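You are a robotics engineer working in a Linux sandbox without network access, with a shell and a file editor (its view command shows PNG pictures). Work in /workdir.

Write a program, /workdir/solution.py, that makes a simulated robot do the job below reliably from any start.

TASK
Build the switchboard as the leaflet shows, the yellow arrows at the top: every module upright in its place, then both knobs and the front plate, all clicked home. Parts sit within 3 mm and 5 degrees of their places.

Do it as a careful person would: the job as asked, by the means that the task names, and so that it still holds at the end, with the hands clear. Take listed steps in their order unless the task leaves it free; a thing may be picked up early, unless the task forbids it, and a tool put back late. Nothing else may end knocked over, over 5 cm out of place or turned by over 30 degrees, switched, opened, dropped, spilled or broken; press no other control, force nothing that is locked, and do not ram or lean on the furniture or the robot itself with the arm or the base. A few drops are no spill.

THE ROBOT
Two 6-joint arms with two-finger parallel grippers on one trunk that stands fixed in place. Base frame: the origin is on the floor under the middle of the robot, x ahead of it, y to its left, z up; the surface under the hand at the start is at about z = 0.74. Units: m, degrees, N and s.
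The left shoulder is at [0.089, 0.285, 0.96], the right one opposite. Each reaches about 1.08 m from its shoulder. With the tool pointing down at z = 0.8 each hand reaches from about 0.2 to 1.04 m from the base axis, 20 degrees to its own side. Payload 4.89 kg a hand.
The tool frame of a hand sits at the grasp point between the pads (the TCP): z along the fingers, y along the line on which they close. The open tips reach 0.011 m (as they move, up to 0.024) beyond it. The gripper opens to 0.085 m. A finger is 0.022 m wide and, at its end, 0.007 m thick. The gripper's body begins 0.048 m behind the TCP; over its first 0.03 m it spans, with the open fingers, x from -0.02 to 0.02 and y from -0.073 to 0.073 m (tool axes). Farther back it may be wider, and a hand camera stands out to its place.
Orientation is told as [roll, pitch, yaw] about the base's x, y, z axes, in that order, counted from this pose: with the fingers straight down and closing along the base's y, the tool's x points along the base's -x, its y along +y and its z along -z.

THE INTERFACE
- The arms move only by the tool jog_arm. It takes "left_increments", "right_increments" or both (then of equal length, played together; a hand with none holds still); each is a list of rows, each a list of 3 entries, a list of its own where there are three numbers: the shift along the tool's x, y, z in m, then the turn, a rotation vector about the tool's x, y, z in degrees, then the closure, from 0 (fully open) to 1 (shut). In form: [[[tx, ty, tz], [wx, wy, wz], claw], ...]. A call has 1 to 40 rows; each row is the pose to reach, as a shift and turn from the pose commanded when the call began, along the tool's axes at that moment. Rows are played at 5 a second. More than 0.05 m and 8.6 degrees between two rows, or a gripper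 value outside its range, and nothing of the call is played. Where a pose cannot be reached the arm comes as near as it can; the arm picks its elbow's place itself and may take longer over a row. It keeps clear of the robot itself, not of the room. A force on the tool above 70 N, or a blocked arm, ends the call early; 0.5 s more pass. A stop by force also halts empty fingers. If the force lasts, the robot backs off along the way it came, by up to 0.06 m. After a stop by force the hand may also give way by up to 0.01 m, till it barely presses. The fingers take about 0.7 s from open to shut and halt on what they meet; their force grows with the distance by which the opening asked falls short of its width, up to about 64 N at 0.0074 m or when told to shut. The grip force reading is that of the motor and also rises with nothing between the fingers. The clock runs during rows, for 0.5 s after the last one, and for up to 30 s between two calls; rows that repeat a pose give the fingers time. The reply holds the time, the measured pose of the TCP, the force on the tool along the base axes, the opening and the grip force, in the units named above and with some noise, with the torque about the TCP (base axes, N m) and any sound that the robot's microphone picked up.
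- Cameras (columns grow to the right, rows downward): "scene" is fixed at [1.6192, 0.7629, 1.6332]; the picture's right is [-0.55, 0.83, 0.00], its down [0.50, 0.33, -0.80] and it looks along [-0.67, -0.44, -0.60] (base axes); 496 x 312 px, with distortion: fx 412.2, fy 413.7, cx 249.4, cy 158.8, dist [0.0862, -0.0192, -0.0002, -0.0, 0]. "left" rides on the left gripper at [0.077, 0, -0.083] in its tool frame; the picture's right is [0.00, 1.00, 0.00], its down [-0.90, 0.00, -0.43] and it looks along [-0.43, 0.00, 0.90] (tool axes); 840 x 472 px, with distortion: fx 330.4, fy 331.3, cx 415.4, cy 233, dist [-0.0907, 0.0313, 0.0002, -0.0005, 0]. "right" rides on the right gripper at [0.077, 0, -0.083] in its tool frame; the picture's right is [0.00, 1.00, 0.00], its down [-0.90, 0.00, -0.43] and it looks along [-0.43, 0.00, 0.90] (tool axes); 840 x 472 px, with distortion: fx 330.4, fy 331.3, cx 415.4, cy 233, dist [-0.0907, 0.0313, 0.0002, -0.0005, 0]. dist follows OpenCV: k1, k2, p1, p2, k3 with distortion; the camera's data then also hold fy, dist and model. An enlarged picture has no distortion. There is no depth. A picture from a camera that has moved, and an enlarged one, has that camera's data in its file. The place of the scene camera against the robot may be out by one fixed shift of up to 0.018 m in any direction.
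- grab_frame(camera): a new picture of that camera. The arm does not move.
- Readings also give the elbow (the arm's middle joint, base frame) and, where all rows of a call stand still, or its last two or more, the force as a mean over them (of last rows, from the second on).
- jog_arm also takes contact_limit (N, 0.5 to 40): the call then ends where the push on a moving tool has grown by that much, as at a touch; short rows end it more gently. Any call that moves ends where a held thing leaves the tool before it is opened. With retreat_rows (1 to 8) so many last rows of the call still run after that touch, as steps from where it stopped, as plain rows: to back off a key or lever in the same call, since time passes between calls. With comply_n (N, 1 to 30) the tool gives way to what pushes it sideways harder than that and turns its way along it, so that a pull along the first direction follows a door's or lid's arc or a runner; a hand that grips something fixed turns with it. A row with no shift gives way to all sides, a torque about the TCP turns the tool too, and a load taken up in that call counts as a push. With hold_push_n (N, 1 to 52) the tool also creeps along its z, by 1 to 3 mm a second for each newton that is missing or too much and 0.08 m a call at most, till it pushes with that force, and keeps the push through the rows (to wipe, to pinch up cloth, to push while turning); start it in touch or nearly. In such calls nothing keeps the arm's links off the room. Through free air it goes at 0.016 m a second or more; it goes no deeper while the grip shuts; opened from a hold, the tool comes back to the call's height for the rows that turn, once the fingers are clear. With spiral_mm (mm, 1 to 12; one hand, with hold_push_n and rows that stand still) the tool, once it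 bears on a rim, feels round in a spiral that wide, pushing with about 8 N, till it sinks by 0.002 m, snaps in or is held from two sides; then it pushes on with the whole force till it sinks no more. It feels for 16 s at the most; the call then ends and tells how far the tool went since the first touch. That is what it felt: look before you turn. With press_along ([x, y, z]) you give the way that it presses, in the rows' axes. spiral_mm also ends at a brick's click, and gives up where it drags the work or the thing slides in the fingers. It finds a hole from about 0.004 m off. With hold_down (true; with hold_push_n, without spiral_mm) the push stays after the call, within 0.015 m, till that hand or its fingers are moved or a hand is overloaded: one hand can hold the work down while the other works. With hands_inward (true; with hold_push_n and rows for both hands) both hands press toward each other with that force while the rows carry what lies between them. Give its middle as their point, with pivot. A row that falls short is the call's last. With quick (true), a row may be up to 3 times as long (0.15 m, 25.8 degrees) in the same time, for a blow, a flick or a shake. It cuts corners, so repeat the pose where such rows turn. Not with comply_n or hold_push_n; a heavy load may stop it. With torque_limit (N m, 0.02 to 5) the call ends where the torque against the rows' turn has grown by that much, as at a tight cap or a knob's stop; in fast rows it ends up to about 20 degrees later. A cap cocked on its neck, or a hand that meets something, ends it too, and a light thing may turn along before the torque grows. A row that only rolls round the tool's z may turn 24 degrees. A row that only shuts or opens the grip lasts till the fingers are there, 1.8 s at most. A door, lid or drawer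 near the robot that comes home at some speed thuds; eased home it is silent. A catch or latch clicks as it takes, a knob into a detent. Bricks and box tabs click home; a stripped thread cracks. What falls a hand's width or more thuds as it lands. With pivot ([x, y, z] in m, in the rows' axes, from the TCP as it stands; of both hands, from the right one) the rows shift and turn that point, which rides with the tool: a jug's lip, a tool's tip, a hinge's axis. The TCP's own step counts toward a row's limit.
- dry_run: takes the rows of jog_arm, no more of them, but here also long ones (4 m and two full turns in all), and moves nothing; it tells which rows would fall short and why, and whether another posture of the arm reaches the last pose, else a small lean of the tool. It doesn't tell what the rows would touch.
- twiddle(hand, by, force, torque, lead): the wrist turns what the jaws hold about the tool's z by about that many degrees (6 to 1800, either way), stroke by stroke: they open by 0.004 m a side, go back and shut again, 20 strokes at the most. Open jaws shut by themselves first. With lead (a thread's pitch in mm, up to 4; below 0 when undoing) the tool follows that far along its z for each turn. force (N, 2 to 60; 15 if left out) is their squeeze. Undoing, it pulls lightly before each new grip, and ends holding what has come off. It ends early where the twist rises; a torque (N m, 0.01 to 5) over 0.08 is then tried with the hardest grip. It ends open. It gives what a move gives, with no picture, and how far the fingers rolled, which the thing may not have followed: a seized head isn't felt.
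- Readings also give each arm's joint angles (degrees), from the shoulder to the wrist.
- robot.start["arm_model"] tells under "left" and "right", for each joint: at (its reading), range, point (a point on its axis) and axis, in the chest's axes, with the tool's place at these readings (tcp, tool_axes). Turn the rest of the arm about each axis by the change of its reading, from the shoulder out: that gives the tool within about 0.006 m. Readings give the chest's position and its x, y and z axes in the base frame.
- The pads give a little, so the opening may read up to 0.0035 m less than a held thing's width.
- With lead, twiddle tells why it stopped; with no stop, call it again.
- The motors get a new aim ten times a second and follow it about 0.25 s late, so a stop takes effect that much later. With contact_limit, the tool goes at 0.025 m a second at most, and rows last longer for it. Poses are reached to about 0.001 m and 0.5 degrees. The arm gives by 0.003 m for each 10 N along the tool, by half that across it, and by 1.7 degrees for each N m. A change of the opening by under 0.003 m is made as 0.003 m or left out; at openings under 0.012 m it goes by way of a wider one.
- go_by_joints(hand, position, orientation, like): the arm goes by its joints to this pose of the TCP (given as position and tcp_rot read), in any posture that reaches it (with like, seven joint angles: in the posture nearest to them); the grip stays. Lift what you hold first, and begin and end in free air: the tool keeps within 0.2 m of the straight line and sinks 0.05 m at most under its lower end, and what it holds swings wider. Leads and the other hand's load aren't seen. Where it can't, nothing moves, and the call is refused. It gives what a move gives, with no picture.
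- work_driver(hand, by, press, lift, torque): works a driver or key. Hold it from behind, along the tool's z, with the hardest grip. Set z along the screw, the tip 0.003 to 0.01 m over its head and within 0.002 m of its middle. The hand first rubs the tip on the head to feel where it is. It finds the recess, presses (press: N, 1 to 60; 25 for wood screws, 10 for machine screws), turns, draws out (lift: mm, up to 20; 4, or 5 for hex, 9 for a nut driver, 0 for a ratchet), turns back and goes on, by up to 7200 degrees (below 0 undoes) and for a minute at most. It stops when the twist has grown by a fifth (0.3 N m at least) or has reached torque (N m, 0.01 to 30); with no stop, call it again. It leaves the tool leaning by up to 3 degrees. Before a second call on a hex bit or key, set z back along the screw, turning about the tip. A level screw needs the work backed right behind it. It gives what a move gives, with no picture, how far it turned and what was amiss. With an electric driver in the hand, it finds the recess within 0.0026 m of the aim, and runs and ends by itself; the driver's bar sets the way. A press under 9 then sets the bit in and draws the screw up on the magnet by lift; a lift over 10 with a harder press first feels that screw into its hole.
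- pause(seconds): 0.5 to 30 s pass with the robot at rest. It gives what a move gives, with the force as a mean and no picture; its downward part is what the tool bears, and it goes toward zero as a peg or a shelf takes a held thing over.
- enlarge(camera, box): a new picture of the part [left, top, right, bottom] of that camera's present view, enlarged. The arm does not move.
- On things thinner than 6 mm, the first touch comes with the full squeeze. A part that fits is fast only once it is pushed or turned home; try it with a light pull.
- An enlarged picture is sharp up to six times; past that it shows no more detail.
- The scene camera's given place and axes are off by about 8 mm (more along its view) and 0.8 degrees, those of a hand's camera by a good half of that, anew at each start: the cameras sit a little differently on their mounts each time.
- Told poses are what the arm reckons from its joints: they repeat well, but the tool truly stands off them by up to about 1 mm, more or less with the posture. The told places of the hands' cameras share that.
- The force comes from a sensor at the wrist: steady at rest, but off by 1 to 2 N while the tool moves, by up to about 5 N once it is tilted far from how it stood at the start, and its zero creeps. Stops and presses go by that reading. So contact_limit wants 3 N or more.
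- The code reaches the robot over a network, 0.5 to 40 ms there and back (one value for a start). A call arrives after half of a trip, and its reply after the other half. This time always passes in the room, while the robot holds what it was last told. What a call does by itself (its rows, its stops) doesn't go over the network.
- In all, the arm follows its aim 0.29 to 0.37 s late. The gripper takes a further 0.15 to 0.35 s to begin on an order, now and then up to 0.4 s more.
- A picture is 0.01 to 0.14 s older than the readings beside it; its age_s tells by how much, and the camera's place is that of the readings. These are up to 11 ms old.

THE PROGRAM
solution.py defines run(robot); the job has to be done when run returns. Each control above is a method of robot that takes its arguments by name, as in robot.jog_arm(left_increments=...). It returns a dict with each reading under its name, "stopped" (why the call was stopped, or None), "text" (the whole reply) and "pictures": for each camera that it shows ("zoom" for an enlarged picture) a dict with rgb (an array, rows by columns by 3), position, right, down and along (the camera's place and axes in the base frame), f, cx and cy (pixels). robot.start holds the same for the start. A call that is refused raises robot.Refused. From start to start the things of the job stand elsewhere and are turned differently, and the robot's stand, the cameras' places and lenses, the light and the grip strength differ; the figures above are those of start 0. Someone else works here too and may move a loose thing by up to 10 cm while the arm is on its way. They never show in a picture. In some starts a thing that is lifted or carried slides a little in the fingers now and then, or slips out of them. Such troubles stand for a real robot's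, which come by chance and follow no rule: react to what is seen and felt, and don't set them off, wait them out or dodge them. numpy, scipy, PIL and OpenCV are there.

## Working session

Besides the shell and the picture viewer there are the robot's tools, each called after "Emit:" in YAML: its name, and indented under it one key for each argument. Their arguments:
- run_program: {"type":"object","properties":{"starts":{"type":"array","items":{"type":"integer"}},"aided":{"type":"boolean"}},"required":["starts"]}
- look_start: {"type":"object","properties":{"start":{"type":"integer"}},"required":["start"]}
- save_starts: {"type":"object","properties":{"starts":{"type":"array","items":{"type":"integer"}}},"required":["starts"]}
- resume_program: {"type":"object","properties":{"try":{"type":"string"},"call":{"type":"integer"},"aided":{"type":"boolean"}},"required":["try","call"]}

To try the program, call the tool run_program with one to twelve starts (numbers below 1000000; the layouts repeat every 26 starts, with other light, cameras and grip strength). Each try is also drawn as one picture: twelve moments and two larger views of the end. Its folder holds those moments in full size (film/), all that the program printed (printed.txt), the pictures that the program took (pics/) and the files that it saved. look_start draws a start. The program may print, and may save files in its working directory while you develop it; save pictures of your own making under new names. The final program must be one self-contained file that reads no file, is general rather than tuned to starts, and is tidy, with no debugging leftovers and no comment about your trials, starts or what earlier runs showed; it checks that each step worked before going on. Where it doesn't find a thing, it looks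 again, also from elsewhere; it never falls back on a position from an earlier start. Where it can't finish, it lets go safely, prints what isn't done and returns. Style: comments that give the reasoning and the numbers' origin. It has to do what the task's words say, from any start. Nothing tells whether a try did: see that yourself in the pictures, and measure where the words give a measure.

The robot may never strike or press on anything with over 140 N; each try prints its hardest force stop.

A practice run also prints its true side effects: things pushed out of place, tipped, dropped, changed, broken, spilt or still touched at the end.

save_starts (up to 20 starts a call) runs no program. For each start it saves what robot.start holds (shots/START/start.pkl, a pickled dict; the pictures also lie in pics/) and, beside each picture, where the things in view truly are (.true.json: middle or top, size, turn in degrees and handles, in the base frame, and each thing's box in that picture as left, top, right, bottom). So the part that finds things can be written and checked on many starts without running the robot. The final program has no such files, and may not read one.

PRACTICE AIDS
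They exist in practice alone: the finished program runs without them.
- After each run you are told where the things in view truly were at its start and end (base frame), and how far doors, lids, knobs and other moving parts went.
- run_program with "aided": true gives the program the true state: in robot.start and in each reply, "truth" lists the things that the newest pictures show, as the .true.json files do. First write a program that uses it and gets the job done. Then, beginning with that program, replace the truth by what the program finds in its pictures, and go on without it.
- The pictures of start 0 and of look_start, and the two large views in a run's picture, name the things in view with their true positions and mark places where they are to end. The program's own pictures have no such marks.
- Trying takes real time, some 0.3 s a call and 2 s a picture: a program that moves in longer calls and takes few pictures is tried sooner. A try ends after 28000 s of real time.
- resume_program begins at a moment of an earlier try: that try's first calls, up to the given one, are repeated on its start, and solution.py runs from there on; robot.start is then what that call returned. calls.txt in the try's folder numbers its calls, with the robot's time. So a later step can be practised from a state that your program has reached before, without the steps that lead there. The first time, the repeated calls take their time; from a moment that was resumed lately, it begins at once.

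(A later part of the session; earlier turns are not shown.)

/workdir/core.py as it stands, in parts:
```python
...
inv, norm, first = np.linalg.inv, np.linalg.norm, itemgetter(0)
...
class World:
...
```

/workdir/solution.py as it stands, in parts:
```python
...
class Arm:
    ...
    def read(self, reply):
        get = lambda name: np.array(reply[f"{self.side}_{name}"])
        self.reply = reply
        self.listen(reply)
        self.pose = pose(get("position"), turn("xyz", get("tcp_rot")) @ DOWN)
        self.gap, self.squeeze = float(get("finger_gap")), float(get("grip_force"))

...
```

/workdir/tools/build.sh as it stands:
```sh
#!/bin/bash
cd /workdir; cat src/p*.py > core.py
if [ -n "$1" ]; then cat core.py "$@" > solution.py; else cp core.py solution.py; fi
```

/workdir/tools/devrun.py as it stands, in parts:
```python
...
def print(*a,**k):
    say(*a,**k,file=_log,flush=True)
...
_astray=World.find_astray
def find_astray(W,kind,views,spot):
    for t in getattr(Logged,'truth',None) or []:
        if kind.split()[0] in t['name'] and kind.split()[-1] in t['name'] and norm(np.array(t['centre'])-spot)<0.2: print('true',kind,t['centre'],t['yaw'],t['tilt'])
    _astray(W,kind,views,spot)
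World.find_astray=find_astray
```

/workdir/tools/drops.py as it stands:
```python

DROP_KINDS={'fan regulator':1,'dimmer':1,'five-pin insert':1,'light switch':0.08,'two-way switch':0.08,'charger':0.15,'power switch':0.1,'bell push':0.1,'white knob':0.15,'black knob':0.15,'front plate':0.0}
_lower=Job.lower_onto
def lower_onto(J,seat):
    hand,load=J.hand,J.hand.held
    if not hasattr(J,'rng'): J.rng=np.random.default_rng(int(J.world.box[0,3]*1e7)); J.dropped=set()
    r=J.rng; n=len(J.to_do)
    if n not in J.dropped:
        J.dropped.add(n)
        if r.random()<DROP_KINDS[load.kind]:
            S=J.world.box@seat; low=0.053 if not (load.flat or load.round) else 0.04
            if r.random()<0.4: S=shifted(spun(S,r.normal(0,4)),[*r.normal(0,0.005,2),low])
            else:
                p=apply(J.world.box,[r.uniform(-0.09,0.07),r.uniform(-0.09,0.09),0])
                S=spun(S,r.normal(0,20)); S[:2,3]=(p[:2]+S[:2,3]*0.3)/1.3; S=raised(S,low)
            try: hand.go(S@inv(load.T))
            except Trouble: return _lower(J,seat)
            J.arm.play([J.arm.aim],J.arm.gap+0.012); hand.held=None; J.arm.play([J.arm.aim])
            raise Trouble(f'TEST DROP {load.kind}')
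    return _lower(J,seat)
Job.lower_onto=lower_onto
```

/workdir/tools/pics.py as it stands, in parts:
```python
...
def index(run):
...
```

```bash
cd /workdir; head -n 300 src/p7_job.py
```

```text
# ---------------------------------------------------------------- the job

# The leaflet's board, row by row from the yellow arrows down and from left to right.
ROWS = [["two-way switch", "light switch", "light switch", "light switch", "bell push", "two-way switch"],
        ["fan regulator", "light switch", "light switch", "dimmer"],
        ["five-pin insert", "power switch", "charger", "five-pin insert"]]
KNOBS = [("white knob", "fan regulator"), ("black knob", "dimmer")]
# Position, yaw and pitch of views that together cover what the left hand can reach of the bench.
SURVEY = [(0.50, 0.38, 1.12, 0, 10), (0.50, 0.06, 1.12, 0, 10), (0.70, 0.08, 1.12, 0, 0), (0.78, 0.12, 1.10, 0, -28),
          (0.80, 0.40, 1.10, 0, -25), (0.70, 0.40, 1.12, 0, 0), (0.72, 0.27, 1.10, -70, -35)]
TRIES = 8
PROUD = 1.0  # mm by which a part that is home stands off what it sits on
# The hand's pose, the width held, the opening to come with, and where the part goes: to a seat or a spot on the bench.
Plan = namedtuple("Plan", "T width opening seat spot")


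def leaflet_steps():
    """Each part with the pose that it is to have in the box's frame, in the leaflet's order."""
    steps = []
    for y, row in zip((ROW_PITCH, 0, -ROW_PITCH), ROWS):
        x = -3 * PITCH
        for kind in row:
            width = PITCH * round(2 * SHAPES[kind].high[0] / MM / PITCH)
            steps.append(Part(kind, pose(np.array([x + width / 2, y, BOX_TOP - NECK + PROUD]) * MM)))
            x += width
    dials = {step.kind: step.T for step in steps}
    steps += [Part(knob, raised(dials[dial], (FACE + PROUD) * MM)) for knob, dial in KNOBS]
    return steps + [Part("front plate", pose((BOX_TOP + PROUD) * MM * UP))]


def either_way(values):
    return [sign * value for value in values for sign in ((-1, 1) if value else (1,))]


def awkwardness(T):
    """How far the hand is tilted, in degrees; a tilt that brings the camera down counts for more."""
    return np.degrees(np.arccos(min(1, -T[2, 2]))) * (1.2 if T[2, 0] < 0 else 1)


def closing_along(way, pitch):
    """The hand's axes with the jaws closing along a direction, and tilted about it."""
    return turn("z", heading(way) - 90) @ turn("x", np.degrees(np.arcsin(way[2]))) @ hand_axes(0, pitch)


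def grips(part, bench, pitches, anyhow=False):
    """Hand poses that close on a part, each with the width held and a cost in degrees.

    To be fitted, a module is taken by the ends of its head; only to be moved, also crosswise.
    """
    if part.flat:
        yield from plate_grips(part, pitches, anyhow)
        return
    if part.round:  # lying, it is taken near its top, so that the fingers clear the bench once it stands
        holds = [(turn("z", a) @ X, KNOB_HEIGHT * (0.5 if part.upright else 0.8), 0) for a in range(0, 180, 15)]
    else:
        holds = [(Y, (NECK + FACE) / 2, 0), (X, (NECK + FACE) / 2, 20)][:1 + anyhow]
    for axis, height, cost in holds:
        width = np.ptp(part.shape.corners @ axis)
        for way in (part.T[:3, :3] @ axis, part.T[:3, :3] @ -axis):
            for pitch in pitches if abs(way[2]) < (0.15 if part.round else 0.75) else ():
                R = closing_along(way, pitch)
                tips = apply(part.T, height * MM * UP) + 2.5 * MM * R[:, 2]
                tips[2] = max(tips[2], bench + (2 + 11 * abs(R[2, 0])) * MM)  # the pad's lower corner clears the bench
                yield pose(tips - tip_reach(width) * R[:, 2], R), width, cost


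def odd_grips(part):
    """For a part that is hemmed in: grips drawn at random, on any two opposite faces that the pads can reach."""
    shape, random = part.shape, np.random.default_rng(0)
    skin, normals = apply(part.T, shape.skin), shape.normals @ part.T[:3, :3].T
    for k in random.choice(np.flatnonzero(abs(normals[:, 2]) < 0.8), 6000) if not part.flat else ():
        R = closing_along(normals[k] * random.choice([-1, 1]), random.normal(0, 25))
        tips = skin[k] + R @ [random.choice([-8, -4, 0, 4, 8]) * MM, 0, 2.5 * MM]
        x, y, z = ((skin - tips) @ R).T
        between = (abs(x) < 11 * MM) & (z < 0)
        ends = y[between].min(), y[between].max()
        touching = min(shape.areas[between & (abs(y - end) < 0.4 * MM)].sum() for end in ends) / MM ** 2
        if touching > 25 and z.min() > -35 * MM:  # farther back, the fingers' links would meet it
            T = pose(tips + R @ [0, np.mean(ends), -tip_reach(np.ptp(ends))], R)
            yield T, np.ptp(ends), 1500 / touching


def plate_grips(part, pitches, anyhow):
    """To be fitted, the plate is held by a divider's upper half, so that it meets the modules before the fingers do.

    Only to be moved, it is held deeper, and as near to its middle as the arm reaches.
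    """
    for offset in either_way((0, 12, 24, 36, 48)) if anyhow else [0]:
        for pitch, y, yaw in product(pitches, (-ROW_PITCH / 2, ROW_PITCH / 2), (0, 180)):
            point = apply(part.T, np.array([offset, y, 1.5 if anyhow and not part.astray else 3.5]) * MM)
            T = with_tips_at(point, part.T[:3, :3] @ hand_axes(yaw, pitch), DIVIDER * MM)
            yield T, DIVIDER * MM, 2 * abs(offset)


class Job:
    def __init__(self, robot):
        self.robot, self.world = robot, World()
        self.hand = Hand(robot, self.world)
        self.arm = self.hand.arm
        self.to_do, self.is_set_up, self.clicks_before = leaflet_steps(), False, 0

    # ---- finding things

    def survey(self):
        views = []
        for *position, yaw, pitch in SURVEY:
            self.hand.go(pose(position, hand_axes(yaw, pitch)))
            views.append(self.hand.look())
        return views

    def take_stock(self, views):
        """Finds the leaflet, the plate and the small parts afresh. The last view is too flat for small things."""
        self.world.find_leaflet(views)
        if not any(part.flat for part in self.world.fitted):
            self.world.find_plate(views)
        for view in views[:-1]:
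            self.world.observe(view)
        print('stock', [(p.kind, p.middle.round(3).tolist(), int(p.upright)) for p in self.world.loose], 'missing', self.missing())

    def missing(self):
        wanted = Counter(step.kind for step in self.to_do if step not in self.world.fitted)
        return wanted - Counter(part.kind for part in self.world.loose)

    def set_up(self):
        """Parks the right arm, finds the box, tunes the camera on it, and finds the parts."""
        world, hand, arm = self.world, self.hand, self.arm
        right = Arm(self.robot, "right")
        right.move(pose([*right.aim[:2, 3], 1.13], DOWN), rest=0)
        right.move(pose([0.33, -0.48, 1.15], DOWN))
        arm.move(pose([*arm.aim[:2, 3], 1.12], DOWN))
        views = self.survey()
        hand.wood = np.median([view.wood for view in views], 0)
        world.map_bench(views)
        world.find_box(views)
        world.find_leaflet(views)
        close = []
        for yaw, pitches in [(-130, (-15, 0)), (-60, (0, -15)), (10, (-30, -15)), (80, (-20, 0)), (150, (0, -15))]:
            close += hand.look_at(self.box_top(), 0.27, yaws=(yaw - 20, yaw, yaw + 20), pitches=pitches)
        world.box, _ = fit(BOX, world.box, close + views, world.surroundings(), FLAT + [0, 0, 2 * MM, 0, 0, 0],
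                           (12, 9, 6, 4, 2.5, 1.5), mount=MOUNT_PLAY)
        T = hand.over(apply(world.box, np.array([0, ROW_PITCH / 2, BOX_TOP + 2]) * MM), 0, self.along_rows())
        hand.go(raised(T, 0.05), 0)
        hand.check(arm.move(T))
        if not hand.touch(-0.016 * UP):
            raise Trouble("the box isn't where it was seen")
        world.bench = world.box[2, 3] = hand.lowest() - BOX_TOP * MM
        hand.withdraw(raised(T, 0.06))
        world.box, share = fit(BOX, world.box, close + views, world.surroundings(), reaches=(2, 1.2, 0.8), mount=MOUNT_PLAY)
        print('cal', len(close), round(share, 2), world.bench)
        if share < 0.6 or len(close) < 3:
            raise Trouble("the pictures of the box don't agree")
        hand.mount = inv(close[0].told) @ close[0].camera
        world.box = max([world.box, spun(world.box, 180)], key=lambda T: sum(likeness(BOX, T, view)[0] for view in close))
        self.take_stock(views)
        self.is_set_up = True

    def box_top(self):
        return apply(self.world.box, BOX_TOP * MM * UP)

    def along_rows(self):
        """The hand's yaws at which its jaws close across the box's rows."""
        return [heading(self.world.box[:, 0]) + a for a in (0, 180)]

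    def look_at_box(self):
        """A picture of the box, which is measured in it; None if it isn't there."""
        for view in self.hand.look_at(self.box_top(), 0.27):
            if self.world.follow_box(view, (6, 4, 2.5, 1.5, 0.8)):
                return view
        return None

    def search_near(self, spot):
        """Looks for missing parts from several sides of a spot."""
        views = self.hand.look_at(spot, 0.31, count=4)
        for view in views:
            self.world.observe(view)
        for kind in self.missing() if len(views) > 1 else ():
            self.world.find_astray(kind, views, spot)

    # ---- taking and putting down

    def can_take(self, part, T, width):
        """The opening with which the hand can come to a grip along its own axis, or None."""
        things, need = self.world.things(without=part), MM if part.astray else 2.5 * MM
        if min(self.hand.reach.margin(P) for P in (T, raised(T, CARRY))) < 3:
            return None
        for opening in (width + 12 * MM, width + 7 * MM):
            if all(self.hand.room(backed(T, by), opening, things) > need + by / 10 for by in (0, 0.02, 0.045, STAND_OFF)):
                return opening
        return None

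    def approach(self, part, step):
        """Brings the hand in front of a part, planning anew after each close look. Returns the part and the plan."""
        world, hand, arm, kind = self.world, self.hand, self.arm, part.kind
        for looks in range(5):
            plan = self.grip_for_seat(part, step) or self.grip_to_ready(part, step)
            if plan:
                before = backed(plan.T, STAND_OFF)
                if looks and norm(before[:3, 3] - arm.aim[:3, 3]) < 0.025 and angle_between(before, arm.aim) < 16:
                    return part, plan
                hand.go(before, plan.opening)
                views = [hand.look()]
            else:  # from afar it may have been seen wrongly
                views = [] if looks else hand.look_at(part.middle, 0.33 if part.flat else 0.22)
            if not views:
                break
            part = world.confirm(part, views[0])
            world.observe(views[0])
            if part is None or part.kind != kind:
                raise Trouble(f"the {kind} isn't where it was")
        raise Trouble(f"no way to take the {kind}")

    def take(self, part, plan):
        world, hand, arm = self.world, self.hand, self.arm
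        T, width, opening, before = plan.T, plan.width, plan.opening, backed(plan.T, STAND_OFF)
        hand.check(arm.move(backed(T, 0.035), opening))
        if arm.move(T, step=0.005, contact_limit=5):
            hand.withdraw(before)
            raise Trouble(f"the fingers met something on the way to the {part.kind}")
        arm.play([T], 0 if part.flat else width - SQUEEZE)  # the plate is long, and its weight pries at the grip
        if abs(arm.gap - width + 1.5 * MM) > 3 * MM:
            hand.let_go(opening)
            hand.withdraw(before)
            raise Trouble(f"the fingers didn't close on the {part.kind}")
        print('took', part.kind, part.middle, arm.gap, arm.squeeze, round(awkwardness(T)))
        world.loose.remove(part)
        self.clicks_before = arm.clicks
        centred_at = (inv(T) @ part.T)[1, 3]  # the jaws have pushed it there
        part.T, part.astray = inv(arm.pose) @ part.T, False
        part.T[1, 3] = centred_at
        hand.held = part
        hand.check(arm.move(raised(arm.aim, CARRY), rest=0))

    def turn_needed(self, A, B):
        return abs(self.hand.reach.spin_between(A, B))

    def effort(self, T):
        """A cost, in degrees of tilt, for turning the wrist far and for working near a joint's limit."""
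        return self.turn_needed(self.arm.aim, T) / 40 + max(0, 15 - self.hand.reach.margin(raised(T, CARRY)))

    def grip_for_seat(self, part, step):
        """A nearly upright grip with which the hand also has room at the part's seat, and that seat."""
        if not part.upright:
            return None
        world, things = self.world, self.world.things(without=part)
        spins = range(0, 360, 30) if part.round else (0, 180) if part.flat else [0]
        lowest = 0.014 if part.flat else 0.002  # the fingers get no deeper than the modules' rockers
        options = grips(part, world.bench, [0] if part.flat else either_way((0, 10, 20)))
        for T, width, _ in sorted(options, key=lambda grip: awkwardness(grip[0]) + self.effort(grip[0])):
            opening = self.can_take(part, T, width)
            ends = [(world.box @ spun(step.T, spin) @ inv(part.T) @ T, spin) for spin in spins if opening]
            for there, spin in sorted(ends, key=lambda end: self.turn_needed(T, end[0])):
                if all(self.hand.room(raised(there, by), width + 7 * MM, things) > 2 * MM for by in (lowest, 0.04, CARRY)):
                    return Plan(T, width, opening, spun(step.T, spin), None)
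        return None

    def free_places(self, part, near):
        """Places within easy reach, the nearest first, whose surroundings leave the part some room."""
        world, half = self.world, min(part.shape.high[:2]) + (0.03 if part.flat else 0.04)
        places = np.vstack([near[:2], GRID[::8, ::8].reshape(-1, 2)])
        places = np.column_stack([places, np.full(len(places), world.bench + 0.01)])
        out = norm(places[:, :2] - LEFT_SHOULDER, axis=1)
        places = places[world.on_bench(places, half) & (out > 0.35) & (out < 0.75)]
        for shape, T in world.things(without=part) + [(BOX_ROOM, world.box)]:
            places = places[shape.depth(apply(inv(T), places)) > half]
        return sorted(places - 0.01 * UP, key=lambda place: norm(place - near))

    def can_leave(self, part, S, T, width):
        """Whether the part has room in the pose S on the bench, and the hand, at T, room to come and go."""
        things, rim = self.world.things(without=part), apply(S, part.shape.rim[::4])
        return (all(self.hand.room(P, width + 12 * MM, things) > 4 * MM
                    for P in (T, raised(T, CARRY), backed(T, 0.04), backed(T, STAND_OFF)))
                and all(shape.depth(apply(inv(place), rim)).min() > 0.02 for shape, place in things)
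                and self.world.on_bench(rim, 0.02).all())

    def handholds(self, part, sides, odd=True):
        """Grips that can be taken and that can set the part down on one of these sides; with that resting pose.

        To turn a part by a right angle, it is taken with the hand tilted one way and set down with it tilted the other.
        """
        rests = [spun(rested(part.kind, side, 0, np.zeros(3)), spin) for side in sides
                 for spin in ([0] if side == "foot" else range(0, 360, 15 if part.round else 180))]
        for offered in (grips(part, self.world.bench, range(-60, 61, 6), anyhow=True), odd_grips(part))[:1 + odd]:
            options = []
            for T, width, cost in offered:
                for rest in rests if self.hand.reach.margin(T) > 0 else ():
                    there = rest @ inv(part.T) @ T
                    if (abs(there[2, 1]) < 0.06 and there[2, 2] < -0.45  # jaws level, fingers downward
                            and apply(there, hand_points(round(width / MM) + 12))[:, 2].min() > 1.4 * MM):
                        cost += max(awkwardness(T), awkwardness(there)) + self.effort(T)
                        options.append((cost, T, width, rest))
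                        break
            for _, T, width, rest in sorted(options, key=first):
                opening = self.can_take(part, T, width)
                if opening:
                    yield T, width, opening, rest

    def grip_to_ready(self, part, step):
        """A grip, and a pose on the bench from which the part can go to its seat, or else at least be stood up."""
```

```bash
cd /workdir; tail -n +301 src/p7_job.py
```

```text
        places = self.free_places(part, part.middle)
        for sides in (["foot"], ["side", "end"])[:2 - part.flat]:
            for T, width, opening, rest in islice(self.handholds(part, sides), 6):
                hand = inv(part.T) @ T
                for place in places[:30]:
                    ends = [pose(place, turn("z", yaw)) @ rest for yaw in range(0, 360, 30)]
                    for S in sorted(ends, key=lambda S: self.turn_needed(T, S @ hand)):
                        if self.can_leave(part, S, S @ hand, width):
                            now, part.T, part.astray = (part.T, part.astray), S, False
                            ready = self.grip_for_seat(part, step) if part.upright else any(self.handholds(part, ["foot"], False))
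                            part.T, part.astray = now
                            if ready:
                                return Plan(T, width, opening, None, S)
        return None

    def put_down(self, S, slack=6 * MM):
        """Sets the load on the bench in the pose S; `slack` is how much sooner than thought it may touch."""
        hand, arm, load = self.hand, self.arm, self.hand.held
        hand.go(raised(S @ inv(load.T), CARRY))
        hand.look_at_load()
        T = S @ inv(load.T)
        hand.check(arm.move(raised(T, 0.045), rest=0))
        hand.touch(-0.05 * UP)
        print('put', (arm.pose[2, 3] - T[2, 3]) * 1e3)
        if arm.pose[2, 3] > T[2, 3] + slack:
            raise Trouble(f"something is in the way of the {load.kind}")
        hand.let_go(arm.gap + 12 * MM)
        load.T = S
        self.world.loose.append(load)
        hand.withdraw(backed(arm.aim, STAND_OFF))

    def set_aside(self):
        """Puts the load down as it hangs, on the side away from the box, which may have been moved."""
        load, now = self.hand.held, self.arm.pose @ self.hand.held.T
        under = np.array([*apply(now, load.shape.middle)[:2], apply(now, load.shape.corners)[:, 2].min()])
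        for place in self.free_places(load, HOME - [0.12, 0.1, 0]):
            for yaw in either_way((0, 60, 120, 180)):
                S = pose(place, turn("z", yaw)) @ shifted(now, -under)
                if self.can_leave(load, S, S @ inv(load.T), self.arm.gap):
                    return self.put_down(S, 0.025)
        raise Trouble(f"no place to put the {load.kind}")

    def fetch(self, step):
        """Takes a part for the step, first standing it up or moving it if need be. Returns its seat."""
        for _ in range(5):
            parts = [part for part in self.world.loose if part.kind == step.kind]
            parts = [part for part in parts if part.astray] or sorted(parts, key=lambda part: -part.T[2, 2])
            if not parts:
                raise Trouble(f"no {step.kind} is to be seen")
            easy = (part for way in (self.grip_for_seat, self.grip_to_ready) for part in parts if way(part, step))
            part, plan = self.approach(next(easy, parts[0]), step)
            self.take(part, plan)
            if plan.spot is None:
                return plan.seat
            self.put_down(plan.spot)
        raise Trouble(f"the {step.kind} won't stand ready")

    # ---- fitting

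    def lower_onto(self, seat):
        """Measures load and board in one picture, and lowers the load until it touches.

        Returns the hand's pose for the seat.
        """
        world, hand, load = self.world, self.hand, self.hand.held
        # The heights over its seat at which it just clears the knobs and modules, the shaft, or the modules' heads.
        clear = [0.032, 0.016] if load.flat else [0.016] if load.round else [0.038]
        for height in clear:
            hand.go(raised(world.box @ seat @ inv(load.T), height + (0.004 if height < clear[0] else 0.015)))
            view, seen = hand.look_at_load()
            if not seen:
                raise Trouble(f"the {load.kind} doesn't sit as it was taken")
            if not world.follow_box(view):
                raise Trouble("the box isn't where it was")
        T = world.box @ seat @ inv(load.T)
        hand.settle(raised(T, clear[-1]), (0.4 if load.flat or load.round else 0.8) * MM)
        hand.touch(-(clear[-1] + 0.003) * UP, 5)
        print('proud', (self.arm.pose[2, 3] - T[2, 3]) * 1e3)
        return T

    def insert(self, step):
        """Brings a module into its slot or a knob onto its shaft, and pushes it with the hardest grip."""
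        hand, arm = self.hand, self.arm
        seat = self.fetch(step)
        for _ in range(3):
            T = self.lower_onto(seat)
            if arm.pose[2, 3] < T[2, 3] + (8 if step.round else 12) * MM:  # on the rim it would stand at 11 or 21 mm
                break
            hand.withdraw(raised(arm.aim, 0.03))
        else:
            raise Trouble(f"the {step.kind} doesn't go in")
        arm.play([arm.aim], 0)
        hand.push_down()
        print('pushed', (arm.pose[2, 3] - T[2, 3]) * 1e3)
        hand.let_go(2 * step.shape.high[1] + 7 * MM)
        self.world.fitted.append(step)
        hand.withdraw(raised(T, 0.05))

    def lay_plate(self, step):
        """Sets the plate's windows over the modules; from there it sinks by its own weight."""
        world, hand = self.world, self.hand
        T = self.lower_onto(self.fetch(step))
        plate = hand.held
        hand.let_go((DIVIDER + 7) * MM)
        hand.withdraw(raised(T, 0.06))
        plate.T, plate.astray = world.box @ raised(step.T, 4 * MM), True
        judge(plate, hand.look_at(self.box_top(), 0.27, count=2), world.things(), (5, 3, 2, 1.2, 0.8))
        heights = apply(inv(world.box @ step.T) @ plate.T, centred(0.19, 0.23, 0))[:, 2]
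        print('plate lies', heights * 1e3, (inv(world.box) @ plate.T)[:2, 3] * 1e3, plate.share)
        if plate.share < 0.55 or heights.max() > 6 * MM:  # on a module's head it would stand at 10 mm
            raise Trouble("the plate hasn't sunk")
        world.fitted.append(step)

    def sits_in(self, part, step):
        """Whether a part has only to be pressed down to be home."""
        off = inv(self.world.box @ step.T) @ part.T
        corners = step.shape.corners
        moved = apply(off if not step.round else spun(off, -heading(off[:, 0])), corners) - corners
        return abs(moved[:, :2]).max() < 2 * MM and abs(moved[:, 2]).max() < 6 * MM

    def press(self, point, gap):
        """Presses with the fingertips on a point given in the box's frame."""
        hand = self.hand
        if not self.look_at_box():
            raise Trouble("the box isn't where it was")
        T = raised(hand.over(apply(self.world.box, point), gap, self.along_rows()), 0.01)
        hand.go(raised(T, 0.03), gap)
        hand.settle(T, 0.5 * MM)
        if not hand.touch(-0.02 * UP):
            raise Trouble("there is nothing to press")
        print('press at', (hand.lowest() - self.world.bench - point[2]) * 1e3)
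        hand.push_down()
        print('pressed', (hand.lowest() - self.world.bench - point[2]) * 1e3, self.arm.clicks - self.clicks_before)
        hand.withdraw(raised(T, 0.03))

    def do(self, step):
        """Fits a part, and presses it until it is heard to click home."""
        for part in self.world.loose:
            if part.kind == step.kind and self.sits_in(part, step):  # it fell into its place
                self.world.loose.remove(part)
                self.world.fitted.append(step)
        if step not in self.world.fitted:
            (self.lay_plate if step.flat else self.insert)(step)
        if step.flat:
            spots = [([x, y * ROW_PITCH / 2, PLATE_THICK], 0) for x in (0, -50, 50) for y in (-1, 1)]
        elif step.round:
            spots = [([0, 0, KNOB_HEIGHT], 0)]
        else:
            spots = [([0, 0, FACE], LENGTH - 5)]  # on the head's two ends, clear of rocker and shaft
        for k, (point, gap) in enumerate(spots):
            if self.arm.clicks == self.clicks_before or step.flat and k < 2:
                self.press(apply(step.T, MM * np.array(point)), gap * MM)
        if self.arm.clicks == self.clicks_before:
            self.world.fitted.remove(step)
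            raise Trouble(f"the {step.kind} doesn't click home")

    # ---- mishaps

    def recover(self, thorough):
        """Frees the hand, and looks at what has changed: nearby first, then, if need be, everywhere."""
        world, hand, arm = self.world, self.hand, self.arm
        arm.play([arm.aim])
        if not hand.holds():
            hand.held = None
        spot = np.array([*arm.pose[:2, 3], world.bench + 0.02])
        hand.withdraw(raised(arm.aim, np.clip(world.bench + 0.14 - arm.aim[2, 3], 0, CARRY)))
        if hand.held:
            self.set_aside()
        if not self.is_set_up:
            return
        if thorough:
            world.loose = [part for part in world.loose if not part.astray]
        near, box_seen = hand.look_at(spot, 0.33), self.look_at_box()
        if box_seen:
            for view in near:
                world.observe(view)
            if self.missing():
                self.search_near(spot)
        print('recover', bool(box_seen), self.missing())
        if thorough or self.missing() or not box_seen:
            views = self.survey()
            if not box_seen:
                world.find_box(views)
                if not self.look_at_box():
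                    raise Trouble("the box isn't to be seen well")
            self.take_stock(views)
            for place in (world.box, world.stand):
                if self.missing() and place is not None:
                    self.search_near(apply(place, 0.03 * UP))

    def persist(self, action, *arguments):
        for attempt in range(TRIES):
            try:
                if attempt:
                    self.recover(thorough=attempt % 3 == 0)
                return action(*arguments)
            except Trouble as trouble:
                print(f"Trouble: {trouble}")
        raise Trouble("too many tries")

    def build(self):
        self.persist(self.set_up)
        self.finish()

    def finish(self):
        while self.to_do:
            print('==', self.to_do[0].kind)
            self.persist(self.do, self.to_do[0])
            self.to_do.pop(0)
            self.note()

    def note(self):
        pass


def run(robot):
    job = Job(robot)
    try:
        job.build()
        print("The switchboard is built.")
    except Trouble:
        print("Not done:", ", ".join(step.kind for step in job.to_do))
    job.hand.go(pose(HOME, DOWN))
```

```bash
cd /workdir; tools/build.sh tools/devrun.py tools/drops.py; python3 -c "import ast;ast.parse(open('solution.py').read())"; ls runs | tail -n 15; python3 - <<'E'
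import json,glob
f=sorted(glob.glob('shots/0/pics/*.true.json'))[0]
d=json.load(open(f)); print(str(d)[:900])
E
```

```text
014_start0
015_start0
015_start11
016_start1
016_start10
016_start11
016_start12
016_start2
016_start3
016_start4
016_start5
016_start6
016_start7
016_start8
016_start9
{'time_s': 0.0, 'things': [{'name': 'switchboard box', 'centre': [0.863, 0.237, 0.763], 'size': [0.172, 0.208, 0.046], 'yaw': 179.0, 'tilt': 0, 'foot_top_z': [0.74, 0.786], 'box': [204, 309, 381, 427]}, {'name': 'two-way switch', 'centre': [0.575, 0.315, 0.758], 'size': [0.022, 0.045, 0.035], 'yaw': 167.0, 'tilt': 0, 'foot_top_z': [0.74, 0.775], 'box': [310, 147, 359, 182]}, {'name': 'light switch', 'centre': [0.716, 0.324, 0.758], 'size': [0.022, 0.045, 0.035], 'yaw': -165.0, 'tilt': 0, 'foot_top_z': [0.74, 0.775], 'box': [333, 265, 376, 300]}, {'name': 'light switch', 'centre': [0.559, 0.22, 0.758], 'size': [0.022, 0.045, 0.035], 'yaw': -151.0, 'tilt': 0, 'foot_top_z': [0.74, 0.775], 'box': [212, 128, 269, 172]}, {'name': 'light switch', 'centre': [0.778, 0.05, 0.758], 'size': [0.022, 0.045, 0.035], 'yaw': 171.0, 'tilt': 0, 'foot_top_z': [0.74, 0.775], 'box': [130, 303, 180, 335]}, {'n
```

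```bash
cd /workdir; python3 - <<'E'
p='tools/devrun.py'; s=open(p).read()
old=s[s.index("def find_astray(W,kind,views,spot):"):]
new='''def find_astray(W,kind,views,spot):
    try:
        tr=getattr(Logged,'truth',None) or []
        if isinstance(tr,dict): tr=tr.get('things',[])
        for t in tr:
            if kind.split()[0] in t['name'] and norm(np.array(t['centre'])-spot)<0.2: print('true',t['name'],t['centre'],t['yaw'],t['tilt'])
    except Exception as e: print('truth?',e)
    _astray(W,kind,views,spot)
World.find_astray=find_astray
'''
open(p,'w').write(s.replace(old,new))
E
tools/build.sh tools/devrun.py tools/drops.py
```

```text
(no output)
```

Emit:
run_program:
  starts: [13,14,15,16,17,18,19,20]
  aided: true

```text
start 13: the program ran to its end; ended at 370 s after 165 calls; force stops 0; side effects: none; picture: runs/017_start13/film.png
truly, at the start (base frame, m): switchboard box middle [0.8, 0.051, 0.763], turned 180.0 degrees; two-way switch middle [0.658, 0.213, 0.751], turned -175.0 degrees; light switch middle [0.638, 0.307, 0.751], turned -82.0 degrees; light switch middle [0.583, 0.218, 0.758], turned 177.0 degrees; light switch middle [0.655, 0.028, 0.751], turned -110.0 degrees; bell push middle [0.516, 0.181, 0.751], turned -149.0 degrees; two-way switch middle [0.543, -0.004, 0.758], turned -169.0 degrees; fan regulator middle [0.911, 0.292, 0.762], turned 73.0 degrees; light switch middle [0.515, 0.106, 0.751], turned -73.0 degrees; light switch middle [0.514, 0.278, 0.758], turned 149.0 degrees; light dimmer middle [0.596, 0.149, 0.762], turned 172.0 degrees; five-pin insert middle [0.384, 0.312, 0.756], turned -38.0 degrees; power switch middle [0.398, 0.233, 0.758], turned 154.0 degrees; phone charger insert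 middle [0.772, 0.205, 0.75], turned -44.0 degrees; five-pin insert middle [0.762, 0.285, 0.756], turned -106.0 degrees; white fan knob middle [1.016, 0.307, 0.748], turned 104.0 degrees
truly, at the end (base frame, m): switchboard box middle [0.801, 0.049, 0.763], turned 180.0 degrees; two-way switch middle [0.658, 0.213, 0.751], turned -175.0 degrees; light switch middle [0.638, 0.307, 0.751], turned -82.0 degrees; light switch middle [0.583, 0.218, 0.758], turned 177.0 degrees; light switch middle [0.655, 0.028, 0.751], turned -110.0 degrees; bell push middle [0.516, 0.181, 0.751], turned -149.0 degrees; two-way switch middle [0.857, -0.017, 0.783], turned 180.0 degrees; fan regulator middle [0.911, 0.292, 0.762], turned 73.0 degrees; light switch middle [0.515, 0.106, 0.751], turned -73.0 degrees; light switch middle [0.809, -0.019, 0.793], turned -19.0 degrees; light dimmer middle [0.596, 0.149, 0.762], turned 172.0 degrees; five-pin insert middle [0.384, 0.312, 0.756], turned -38.0 degrees; power switch middle [0.398, 0.233, 0.758], turned 154.0 degrees; phone charger insert middle [0.772, 0.205, 0.75], turned -44.0 degrees; five-pin insert middle [0.762, 0.285, 0.756], turned -106.0 degrees; white fan knob middle [1.016, 0.307, 0.748], turned 104.0 degrees

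start 14: the program ran to its end; ended at 1421 s after 611 calls; force stops 0; side effects: none; picture: runs/017_start14/film.png
truly, at the start (base frame, m): switchboard box middle [0.86, 0.133, 0.763], turned 169.0 degrees; two-way switch middle [0.544, 0.207, 0.758], turned 154.0 degrees; light switch middle [0.703, 0.285, 0.758], turned -173.0 degrees; light switch middle [0.538, 0.122, 0.751], turned 138.0 degrees; light switch middle [0.671, 0.075, 0.751], turned 145.0 degrees; bell push middle [0.628, 0.18, 0.751], turned -26.0 degrees; two-way switch middle [0.414, 0.058, 0.758], turned -155.0 degrees; fan regulator middle [0.892, 0.306, 0.762], turned 176.0 degrees; light switch middle [0.614, 0.053, 0.758], turned 179.0 degrees; light switch middle [0.643, 0.296, 0.758], turned 153.0 degrees; light dimmer middle [0.315, 0.278, 0.762], turned 30.0 degrees; five-pin insert middle [0.502, -0.014, 0.756], turned 107.0 degrees; power switch middle [0.453, 0.207, 0.758], turned 176.0 degrees; phone charger insert middle [0.406, 0.283, 0.75], turned -139.0 degrees; five-pin insert middle [0.599, -0.027, 0.756], turned -65.0 degrees; white fan knob middle [0.964, 0.344, 0.748], turned 174.0 degrees
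truly, at the end (base frame, m): switchboard box middle [0.87, 0.131, 0.763], turned 170.0 degrees; two-way switch middle [0.914, 0.056, 0.783], turned 170.0 degrees; light switch middle [0.869, 0.064, 0.783], turned 170.0 degrees; light switch middle [0.859, 0.133, 0.783], turned 170.0 degrees; light switch middle [0.881, 0.129, 0.783], turned 169.0 degrees; bell push middle [0.825, 0.072, 0.783], turned 170.0 degrees; two-way switch middle [0.803, 0.076, 0.783], turned 170.0 degrees; fan regulator middle [0.914, 0.123, 0.787], turned 170.0 degrees; light switch middle [0.847, 0.068, 0.783], turned 170.0 degrees; light switch middle [0.891, 0.06, 0.783], turned 170.0 degrees; light dimmer middle [0.826, 0.139, 0.787], turned 170.0 degrees; five-pin insert middle [0.961, 0.257, 0.756], turned 159.0 degrees; power switch middle [0.893, 0.193, 0.783], turned 170.0 degrees; phone charger insert middle [0.871, 0.197, 0.781], turned 170.0 degrees; five-pin insert middle [0.926, 0.188, 0.781], turned 170.0 degrees; white fan knob middle [0.964, 0.344, 0.748], turned 174.0 degrees

start 15: the program ran to its end; ended at 695 s after 229 calls; force stops 0; side effects: none; picture: runs/017_start15/film.png
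truly, at the start (base frame, m): switchboard box middle [0.861, 0.139, 0.763], turned 96.0 degrees; two-way switch middle [0.58, 0.264, 0.758], turned -176.0 degrees; light switch middle [0.616, 0.173, 0.758], turned 158.0 degrees; light switch middle [0.522, 0.115, 0.751], turned 152.0 degrees; light switch middle [0.668, 0.041, 0.751], turned 93.0 degrees; bell push middle [0.298, 0.217, 0.751], turned 24.0 degrees; two-way switch middle [0.514, 0.037, 0.758], turned 170.0 degrees; fan regulator middle [0.311, 0.32, 0.762], turned 100.0 degrees; light switch middle [0.602, 0.074, 0.758], turned 135.0 degrees; light switch middle [0.536, 0.186, 0.758], turned 172.0 degrees; light dimmer middle [0.778, -0.027, 0.762], turned -57.0 degrees; five-pin insert middle [0.439, 0.321, 0.756], turned 157.0 degrees; power switch middle [0.446, 0.225, 0.751], turned -149.0 degrees; phone charger insert middle [0.861, 0.313, 0.75], turned -88.0 degrees; five-pin insert middle [0.323, 0.104, 0.756], turned 145.0 degrees; white fan knob middle [0.938, 0.275, 0.748], turned -57.0 degrees
truly, at the end (base frame, m): switchboard box middle [0.864, 0.139, 0.763], turned 96.0 degrees; two-way switch middle [0.58, 0.264, 0.758], turned -176.0 degrees; light switch middle [0.86, 0.13, 0.762], turned 57.0 degrees; light switch middle [0.522, 0.115, 0.751], turned 152.0 degrees; light switch middle [0.668, 0.041, 0.751], turned 93.0 degrees; bell push middle [0.298, 0.217, 0.751], turned 24.0 degrees; two-way switch middle [0.804, 0.076, 0.783], turned 96.0 degrees; fan regulator middle [0.311, 0.32, 0.762], turned 100.0 degrees; light switch middle [0.799, 0.121, 0.783], turned 96.0 degrees; light switch middle [0.801, 0.099, 0.783], turned 96.0 degrees; light dimmer middle [0.778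, -0.027, 0.762], turned -57.0 degrees; five-pin insert middle [0.439, 0.321, 0.756], turned 157.0 degrees; power switch middle [0.446, 0.225, 0.751], turned -149.0 degrees; phone charger insert middle [0.861, 0.313, 0.75], turned -88.0 degrees; five-pin insert middle [0.323, 0.104, 0.756], turned 145.0 degrees; white fan knob middle [0.938, 0.275, 0.748], turned -57.0 degrees

start 16: the program ran to its end; ended at 1278 s after 638 calls; force stops 0; side effects: none; picture: runs/017_start16/film.png
truly, at the start (base frame, m): switchboard box middle [0.833, 0.211, 0.763], turned 180.0 degrees; two-way switch middle [0.6, 0.374, 0.758], turned 142.0 degrees; light switch middle [0.667, 0.356, 0.751], turned -95.0 degrees; light switch middle [0.56, 0.207, 0.758], turned 169.0 degrees; light switch middle [0.759, 0.059, 0.751], turned -142.0 degrees; bell push middle [0.347, 0.305, 0.751], turned 10.0 degrees; two-way switch middle [0.442, 0.087, 0.758], turned 178.0 degrees; fan regulator middle [0.798, 0.377, 0.762], turned -41.0 degrees; light switch middle [0.618, 0.039, 0.751], turned 173.0 degrees; light switch middle [0.532, 0.295, 0.751], turned 158.0 degrees; light dimmer middle [0.452, 0.012, 0.762], turned -119.0 degrees; five-pin insert middle [0.668, 0.248, 0.756], turned -162.0 degrees; power switch middle [0.437, 0.32, 0.758], turned 146.0 degrees; phone charger insert middle [0.935, 0.053, 0.75], turned 1.0 degrees; five-pin insert middle [0.543, 0.085, 0.756], turned 82.0 degrees; white fan knob middle [0.902, 0.381, 0.748], turned -62.0 degrees
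truly, at the end (base frame, m): switchboard box middle [0.84, 0.21, 0.763], turned -180.0 degrees; two-way switch middle [0.784, 0.144, 0.783], turned -180.0 degrees; light switch middle [0.851, 0.144, 0.783], turned -180.0 degrees; light switch middle [0.874, 0.144, 0.783], turned -180.0 degrees; light switch middle [0.851, 0.21, 0.783], turned 180.0 degrees; bell push middle [0.806, 0.144, 0.783], turned 180.0 degrees; two-way switch middle [0.896, 0.144, 0.783], turned -180.0 degrees; fan regulator middle [0.885, 0.21, 0.787], turned -180.0 degrees; light switch middle [0.829, 0.21, 0.783], turned -180.0 degrees; light switch middle [0.829, 0.144, 0.783], turned -180.0 degrees; light dimmer middle [0.795, 0.21, 0.787], turned -180.0 degrees; five-pin insert middle [0.795, 0.276, 0.781], turned -180.0 degrees; power switch middle [0.851, 0.276, 0.783], turned -180.0 degrees; phone charger insert middle [0.828, 0.276, 0.781], turned -180.0 degrees; five-pin insert middle [0.885, 0.276, 0.781], turned -180.0 degrees; white fan knob middle [0.885, 0.21, 0.806], turned -68.0 degrees

start 17: the program ran to its end; ended at 1181 s after 601 calls; force stops 0; side effects: sb knob fan is still touched; picture: runs/017_start17/film.png
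truly, at the start (base frame, m): switchboard box middle [0.872, 0.323, 0.763], turned 47.0 degrees; two-way switch middle [0.624, 0.165, 0.758], turned -139.0 degrees; light switch middle [0.609, 0.317, 0.758], turned -156.0 degrees; light switch middle [0.619, 0.08, 0.758], turned -107.0 degrees; light switch middle [0.773, 0.193, 0.758], turned -137.0 degrees; bell push middle [0.707, 0.28, 0.751], turned -121.0 degrees; two-way switch middle [0.521, 0.0, 0.751], turned 25.0 degrees; fan regulator middle [0.738, 0.453, 0.762], turned 143.0 degrees; light switch middle [0.733, 0.08, 0.758], turned -144.0 degrees; light switch middle [0.573, 0.237, 0.758], turned -136.0 degrees; light dimmer middle [0.628, 0.389, 0.762], turned 124.0 degrees; five-pin insert middle [0.416, 0.142, 0.756], turned -76.0 degrees; power switch middle [0.541, 0.117, 0.758], turned -109.0 degrees; phone charger insert middle [0.707, 0.179, 0.75], turned 13.0 degrees; five-pin insert middle [0.7, -0.035, 0.756], turned -153.0 degrees; white fan knob middle [0.823, 0.556, 0.748], turned -163.0 degrees
truly, at the end (base frame, m): switchboard box middle [0.874, 0.322, 0.763], turned 47.0 degrees; two-way switch middle [0.788, 0.326, 0.783], turned 47.0 degrees; light switch middle [0.882, 0.33, 0.783], turned 47.0 degrees; light switch middle [0.867, 0.314, 0.783], turned 47.0 degrees; light switch middle [0.834, 0.375, 0.783], turned 47.0 degrees; bell push middle [0.849, 0.392, 0.783], turned 47.0 degrees; two-way switch middle [0.864, 0.408, 0.783], turned 47.0 degrees; fan regulator middle [0.844, 0.289, 0.787], turned 47.0 degrees; light switch middle [0.818, 0.359, 0.783], turned 47.0 degrees; light switch middle [0.803, 0.342, 0.783], turned 47.0 degrees; light dimmer middle [0.905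, 0.355, 0.787], turned 47.0 degrees; five-pin insert middle [0.953, 0.31, 0.781], turned 47.0 degrees; power switch middle [0.915, 0.269, 0.783], turned 47.0 degrees; phone charger insert middle [0.93, 0.285, 0.781], turned 47.0 degrees; five-pin insert middle [0.892, 0.244, 0.781], turned 47.0 degrees; white fan knob middle [0.619, 0.319, 0.98], turned 110.0 degrees

start 18: the program ran to its end; ended at 1313 s after 588 calls; force stops 0; side effects: none; picture: runs/017_start18/film.png
truly, at the start (base frame, m): switchboard box middle [0.841, 0.164, 0.763], turned -162.0 degrees; two-way switch middle [0.67, 0.256, 0.751], turned 172.0 degrees; light switch middle [0.616, 0.31, 0.758], turned 168.0 degrees; light switch middle [0.607, 0.238, 0.758], turned 169.0 degrees; light switch middle [0.66, 0.082, 0.751], turned -120.0 degrees; bell push middle [0.518, 0.049, 0.751], turned 148.0 degrees; two-way switch middle [0.398, 0.215, 0.751], turned 53.0 degrees; fan regulator middle [0.52, -0.029, 0.762], turned -124.0 degrees; light switch middle [0.565, 0.162, 0.758], turned 167.0 degrees; light switch middle [0.564, 0.303, 0.758], turned 161.0 degrees; light dimmer middle [0.67, 0.173, 0.762], turned -92.0 degrees; five-pin insert middle [0.446, 0.357, 0.756], turned -98.0 degrees; power switch middle [0.467, 0.273, 0.758], turned -160.0 degrees; phone charger insert middle [0.395, 0.03, 0.75], turned -172.0 degrees; five-pin insert middle [0.315, 0.236, 0.756], turned -45.0 degrees; white fan knob middle [0.891, 0.324, 0.748], turned -62.0 degrees
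truly, at the end (base frame, m): switchboard box middle [0.845, 0.164, 0.763], turned -161.0 degrees; two-way switch middle [0.92, 0.119, 0.783], turned -161.0 degrees; light switch middle [0.834, 0.16, 0.783], turned -161.0 degrees; light switch middle [0.856, 0.097, 0.783], turned -161.0 degrees; light switch middle [0.856, 0.167, 0.783], turned -161.0 degrees; bell push middle [0.834, 0.09, 0.783], turned -161.0 degrees; two-way switch middle [0.813, 0.083, 0.783], turned -161.0 degrees; fan regulator middle [0.888, 0.178, 0.787], turned -161.0 degrees; light switch middle [0.877, 0.105, 0.783], turned -161.0 degrees; light switch middle [0.898, 0.112, 0.783], turned -161.0 degrees; light dimmer middle [0.804, 0.145, 0.798], turned -161.0 degrees; five-pin insert middle [0.446, 0.357, 0.756], turned -98.0 degrees; power switch middle [0.467, 0.273, 0.758], turned -160.0 degrees; phone charger insert middle [0.395, 0.03, 0.75], turned -172.0 degrees; five-pin insert middle [0.315, 0.236, 0.756], turned -45.0 degrees; white fan knob middle [0.891, 0.324, 0.748], turned -62.0 degrees

start 19: the program ran to its end; ended at 3583 s after 759 calls; force stops 0; side effects: none; picture: runs/017_start19/film.png
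truly, at the start (base frame, m): switchboard box middle [0.845, 0.045, 0.763], turned -85.0 degrees; two-way switch middle [0.546, 0.219, 0.751], turned 132.0 degrees; light switch middle [0.618, 0.223, 0.758], turned 149.0 degrees; light switch middle [0.488, 0.133, 0.758], turned -167.0 degrees; light switch middle [0.633, 0.059, 0.758], turned -174.0 degrees; bell push middle [0.304, 0.214, 0.751], turned 22.0 degrees; two-way switch middle [0.429, 0.228, 0.758], turned -175.0 degrees; fan regulator middle [0.441, 0.32, 0.762], turned -140.0 degrees; light switch middle [0.549, 0.064, 0.758], turned 137.0 degrees; light switch middle [0.629, 0.318, 0.758], turned 161.0 degrees; light dimmer middle [0.438, -0.018, 0.762], turned 81.0 degrees; five-pin insert middle [0.81, 0.321, 0.756], turned -123.0 degrees; power switch middle [0.48, 0.232, 0.758], turned 175.0 degrees; phone charger insert middle [0.618, 0.125, 0.75], turned 154.0 degrees; five-pin insert middle [0.439, 0.058, 0.756], turned -128.0 degrees; white fan knob middle [0.885, 0.248, 0.748], turned 51.0 degrees
truly, at the end (base frame, m): switchboard box middle [0.85, 0.043, 0.763], turned -85.0 degrees; two-way switch middle [0.546, 0.192, 0.751], turned 120.0 degrees; light switch middle [0.914, 0.06, 0.783], turned -85.0 degrees; light switch middle [0.916, 0.037, 0.783], turned -85.0 degrees; light switch middle [0.803, 0.19, 0.762], turned -62.0 degrees; bell push middle [0.918, 0.015, 0.783], turned -85.0 degrees; two-way switch middle [0.911, 0.105, 0.783], turned -85.0 degrees; fan regulator middle [0.441, 0.32, 0.762], turned -140.0 degrees; light switch middle [0.549, 0.064, 0.758], turned 137.0 degrees; light switch middle [0.912, 0.082, 0.783], turned -85.0 degrees; light dimmer middle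 [0.438, -0.018, 0.762], turned 81.0 degrees; five-pin insert middle [0.81, 0.321, 0.756], turned -123.0 degrees; power switch middle [0.48, 0.232, 0.758], turned 175.0 degrees; phone charger insert middle [0.618, 0.125, 0.75], turned 154.0 degrees; five-pin insert middle [0.439, 0.058, 0.756], turned -128.0 degrees; white fan knob middle [0.885, 0.248, 0.748], turned 51.0 degrees

start 20: the program ran to its end; ended at 1013 s after 484 calls; force stops 0; side effects: none; picture: runs/017_start20/film.png
truly, at the start (base frame, m): switchboard box middle [0.843, 0.093, 0.763], turned 77.0 degrees; two-way switch middle [0.547, 0.215, 0.758], turned 150.0 degrees; light switch middle [0.64, 0.256, 0.758], turned -168.0 degrees; light switch middle [0.533, 0.086, 0.758], turned -156.0 degrees; light switch middle [0.673, 0.053, 0.758], turned 180.0 degrees; bell push middle [0.7, 0.318, 0.751], turned -57.0 degrees; two-way switch middle [0.391, 0.159, 0.758], turned 169.0 degrees; fan regulator middle [0.799, 0.328, 0.762], turned 19.0 degrees; light switch middle [0.6, -0.044, 0.758], turned 165.0 degrees; light switch middle [0.536, 0.281, 0.751], turned -88.0 degrees; light dimmer middle [0.901, 0.25, 0.762], turned -60.0 degrees; five-pin insert middle [0.327, 0.247, 0.756], turned -82.0 degrees; power switch middle [0.489, 0.196, 0.758], turned 173.0 degrees; phone charger insert middle [0.44, 0.053, 0.75], turned -1.0 degrees; five-pin insert middle [0.66, 0.187, 0.756], turned -70.0 degrees; white fan knob middle [1.001, 0.342, 0.748], turned -16.0 degrees
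truly, at the end (base frame, m): switchboard box middle [0.846, 0.092, 0.763], turned 77.0 degrees; two-way switch middle [0.769, 0.052, 0.783], turned 77.0 degrees; light switch middle [0.774, 0.074, 0.783], turned 77.0 degrees; light switch middle [0.781, 0.116, 0.759], turned 179.0 degrees; light switch middle [0.453, 0.318, 0.758], turned 77.0 degrees; bell push middle [0.7, 0.318, 0.751], turned -57.0 degrees; two-way switch middle [0.391, 0.159, 0.758], turned 169.0 degrees; fan regulator middle [0.799, 0.328, 0.762], turned 19.0 degrees; light switch middle [0.591, 0.24, 0.751], turned 68.0 degrees; light switch middle [0.536, 0.281, 0.751], turned -88.0 degrees; light dimmer middle [0.901, 0.25, 0.762], turned -60.0 degrees; five-pin insert middle [0.327, 0.247, 0.756], turned -82.0 degrees; power switch middle [0.489, 0.196, 0.758], turned 173.0 degrees; phone charger insert middle [0.44, 0.053, 0.75], turned -1.0 degrees; five-pin insert middle [0.66, 0.187, 0.756], turned -70.0 degrees; white fan knob middle [1.001, 0.342, 0.748], turned -16.0 degrees
```

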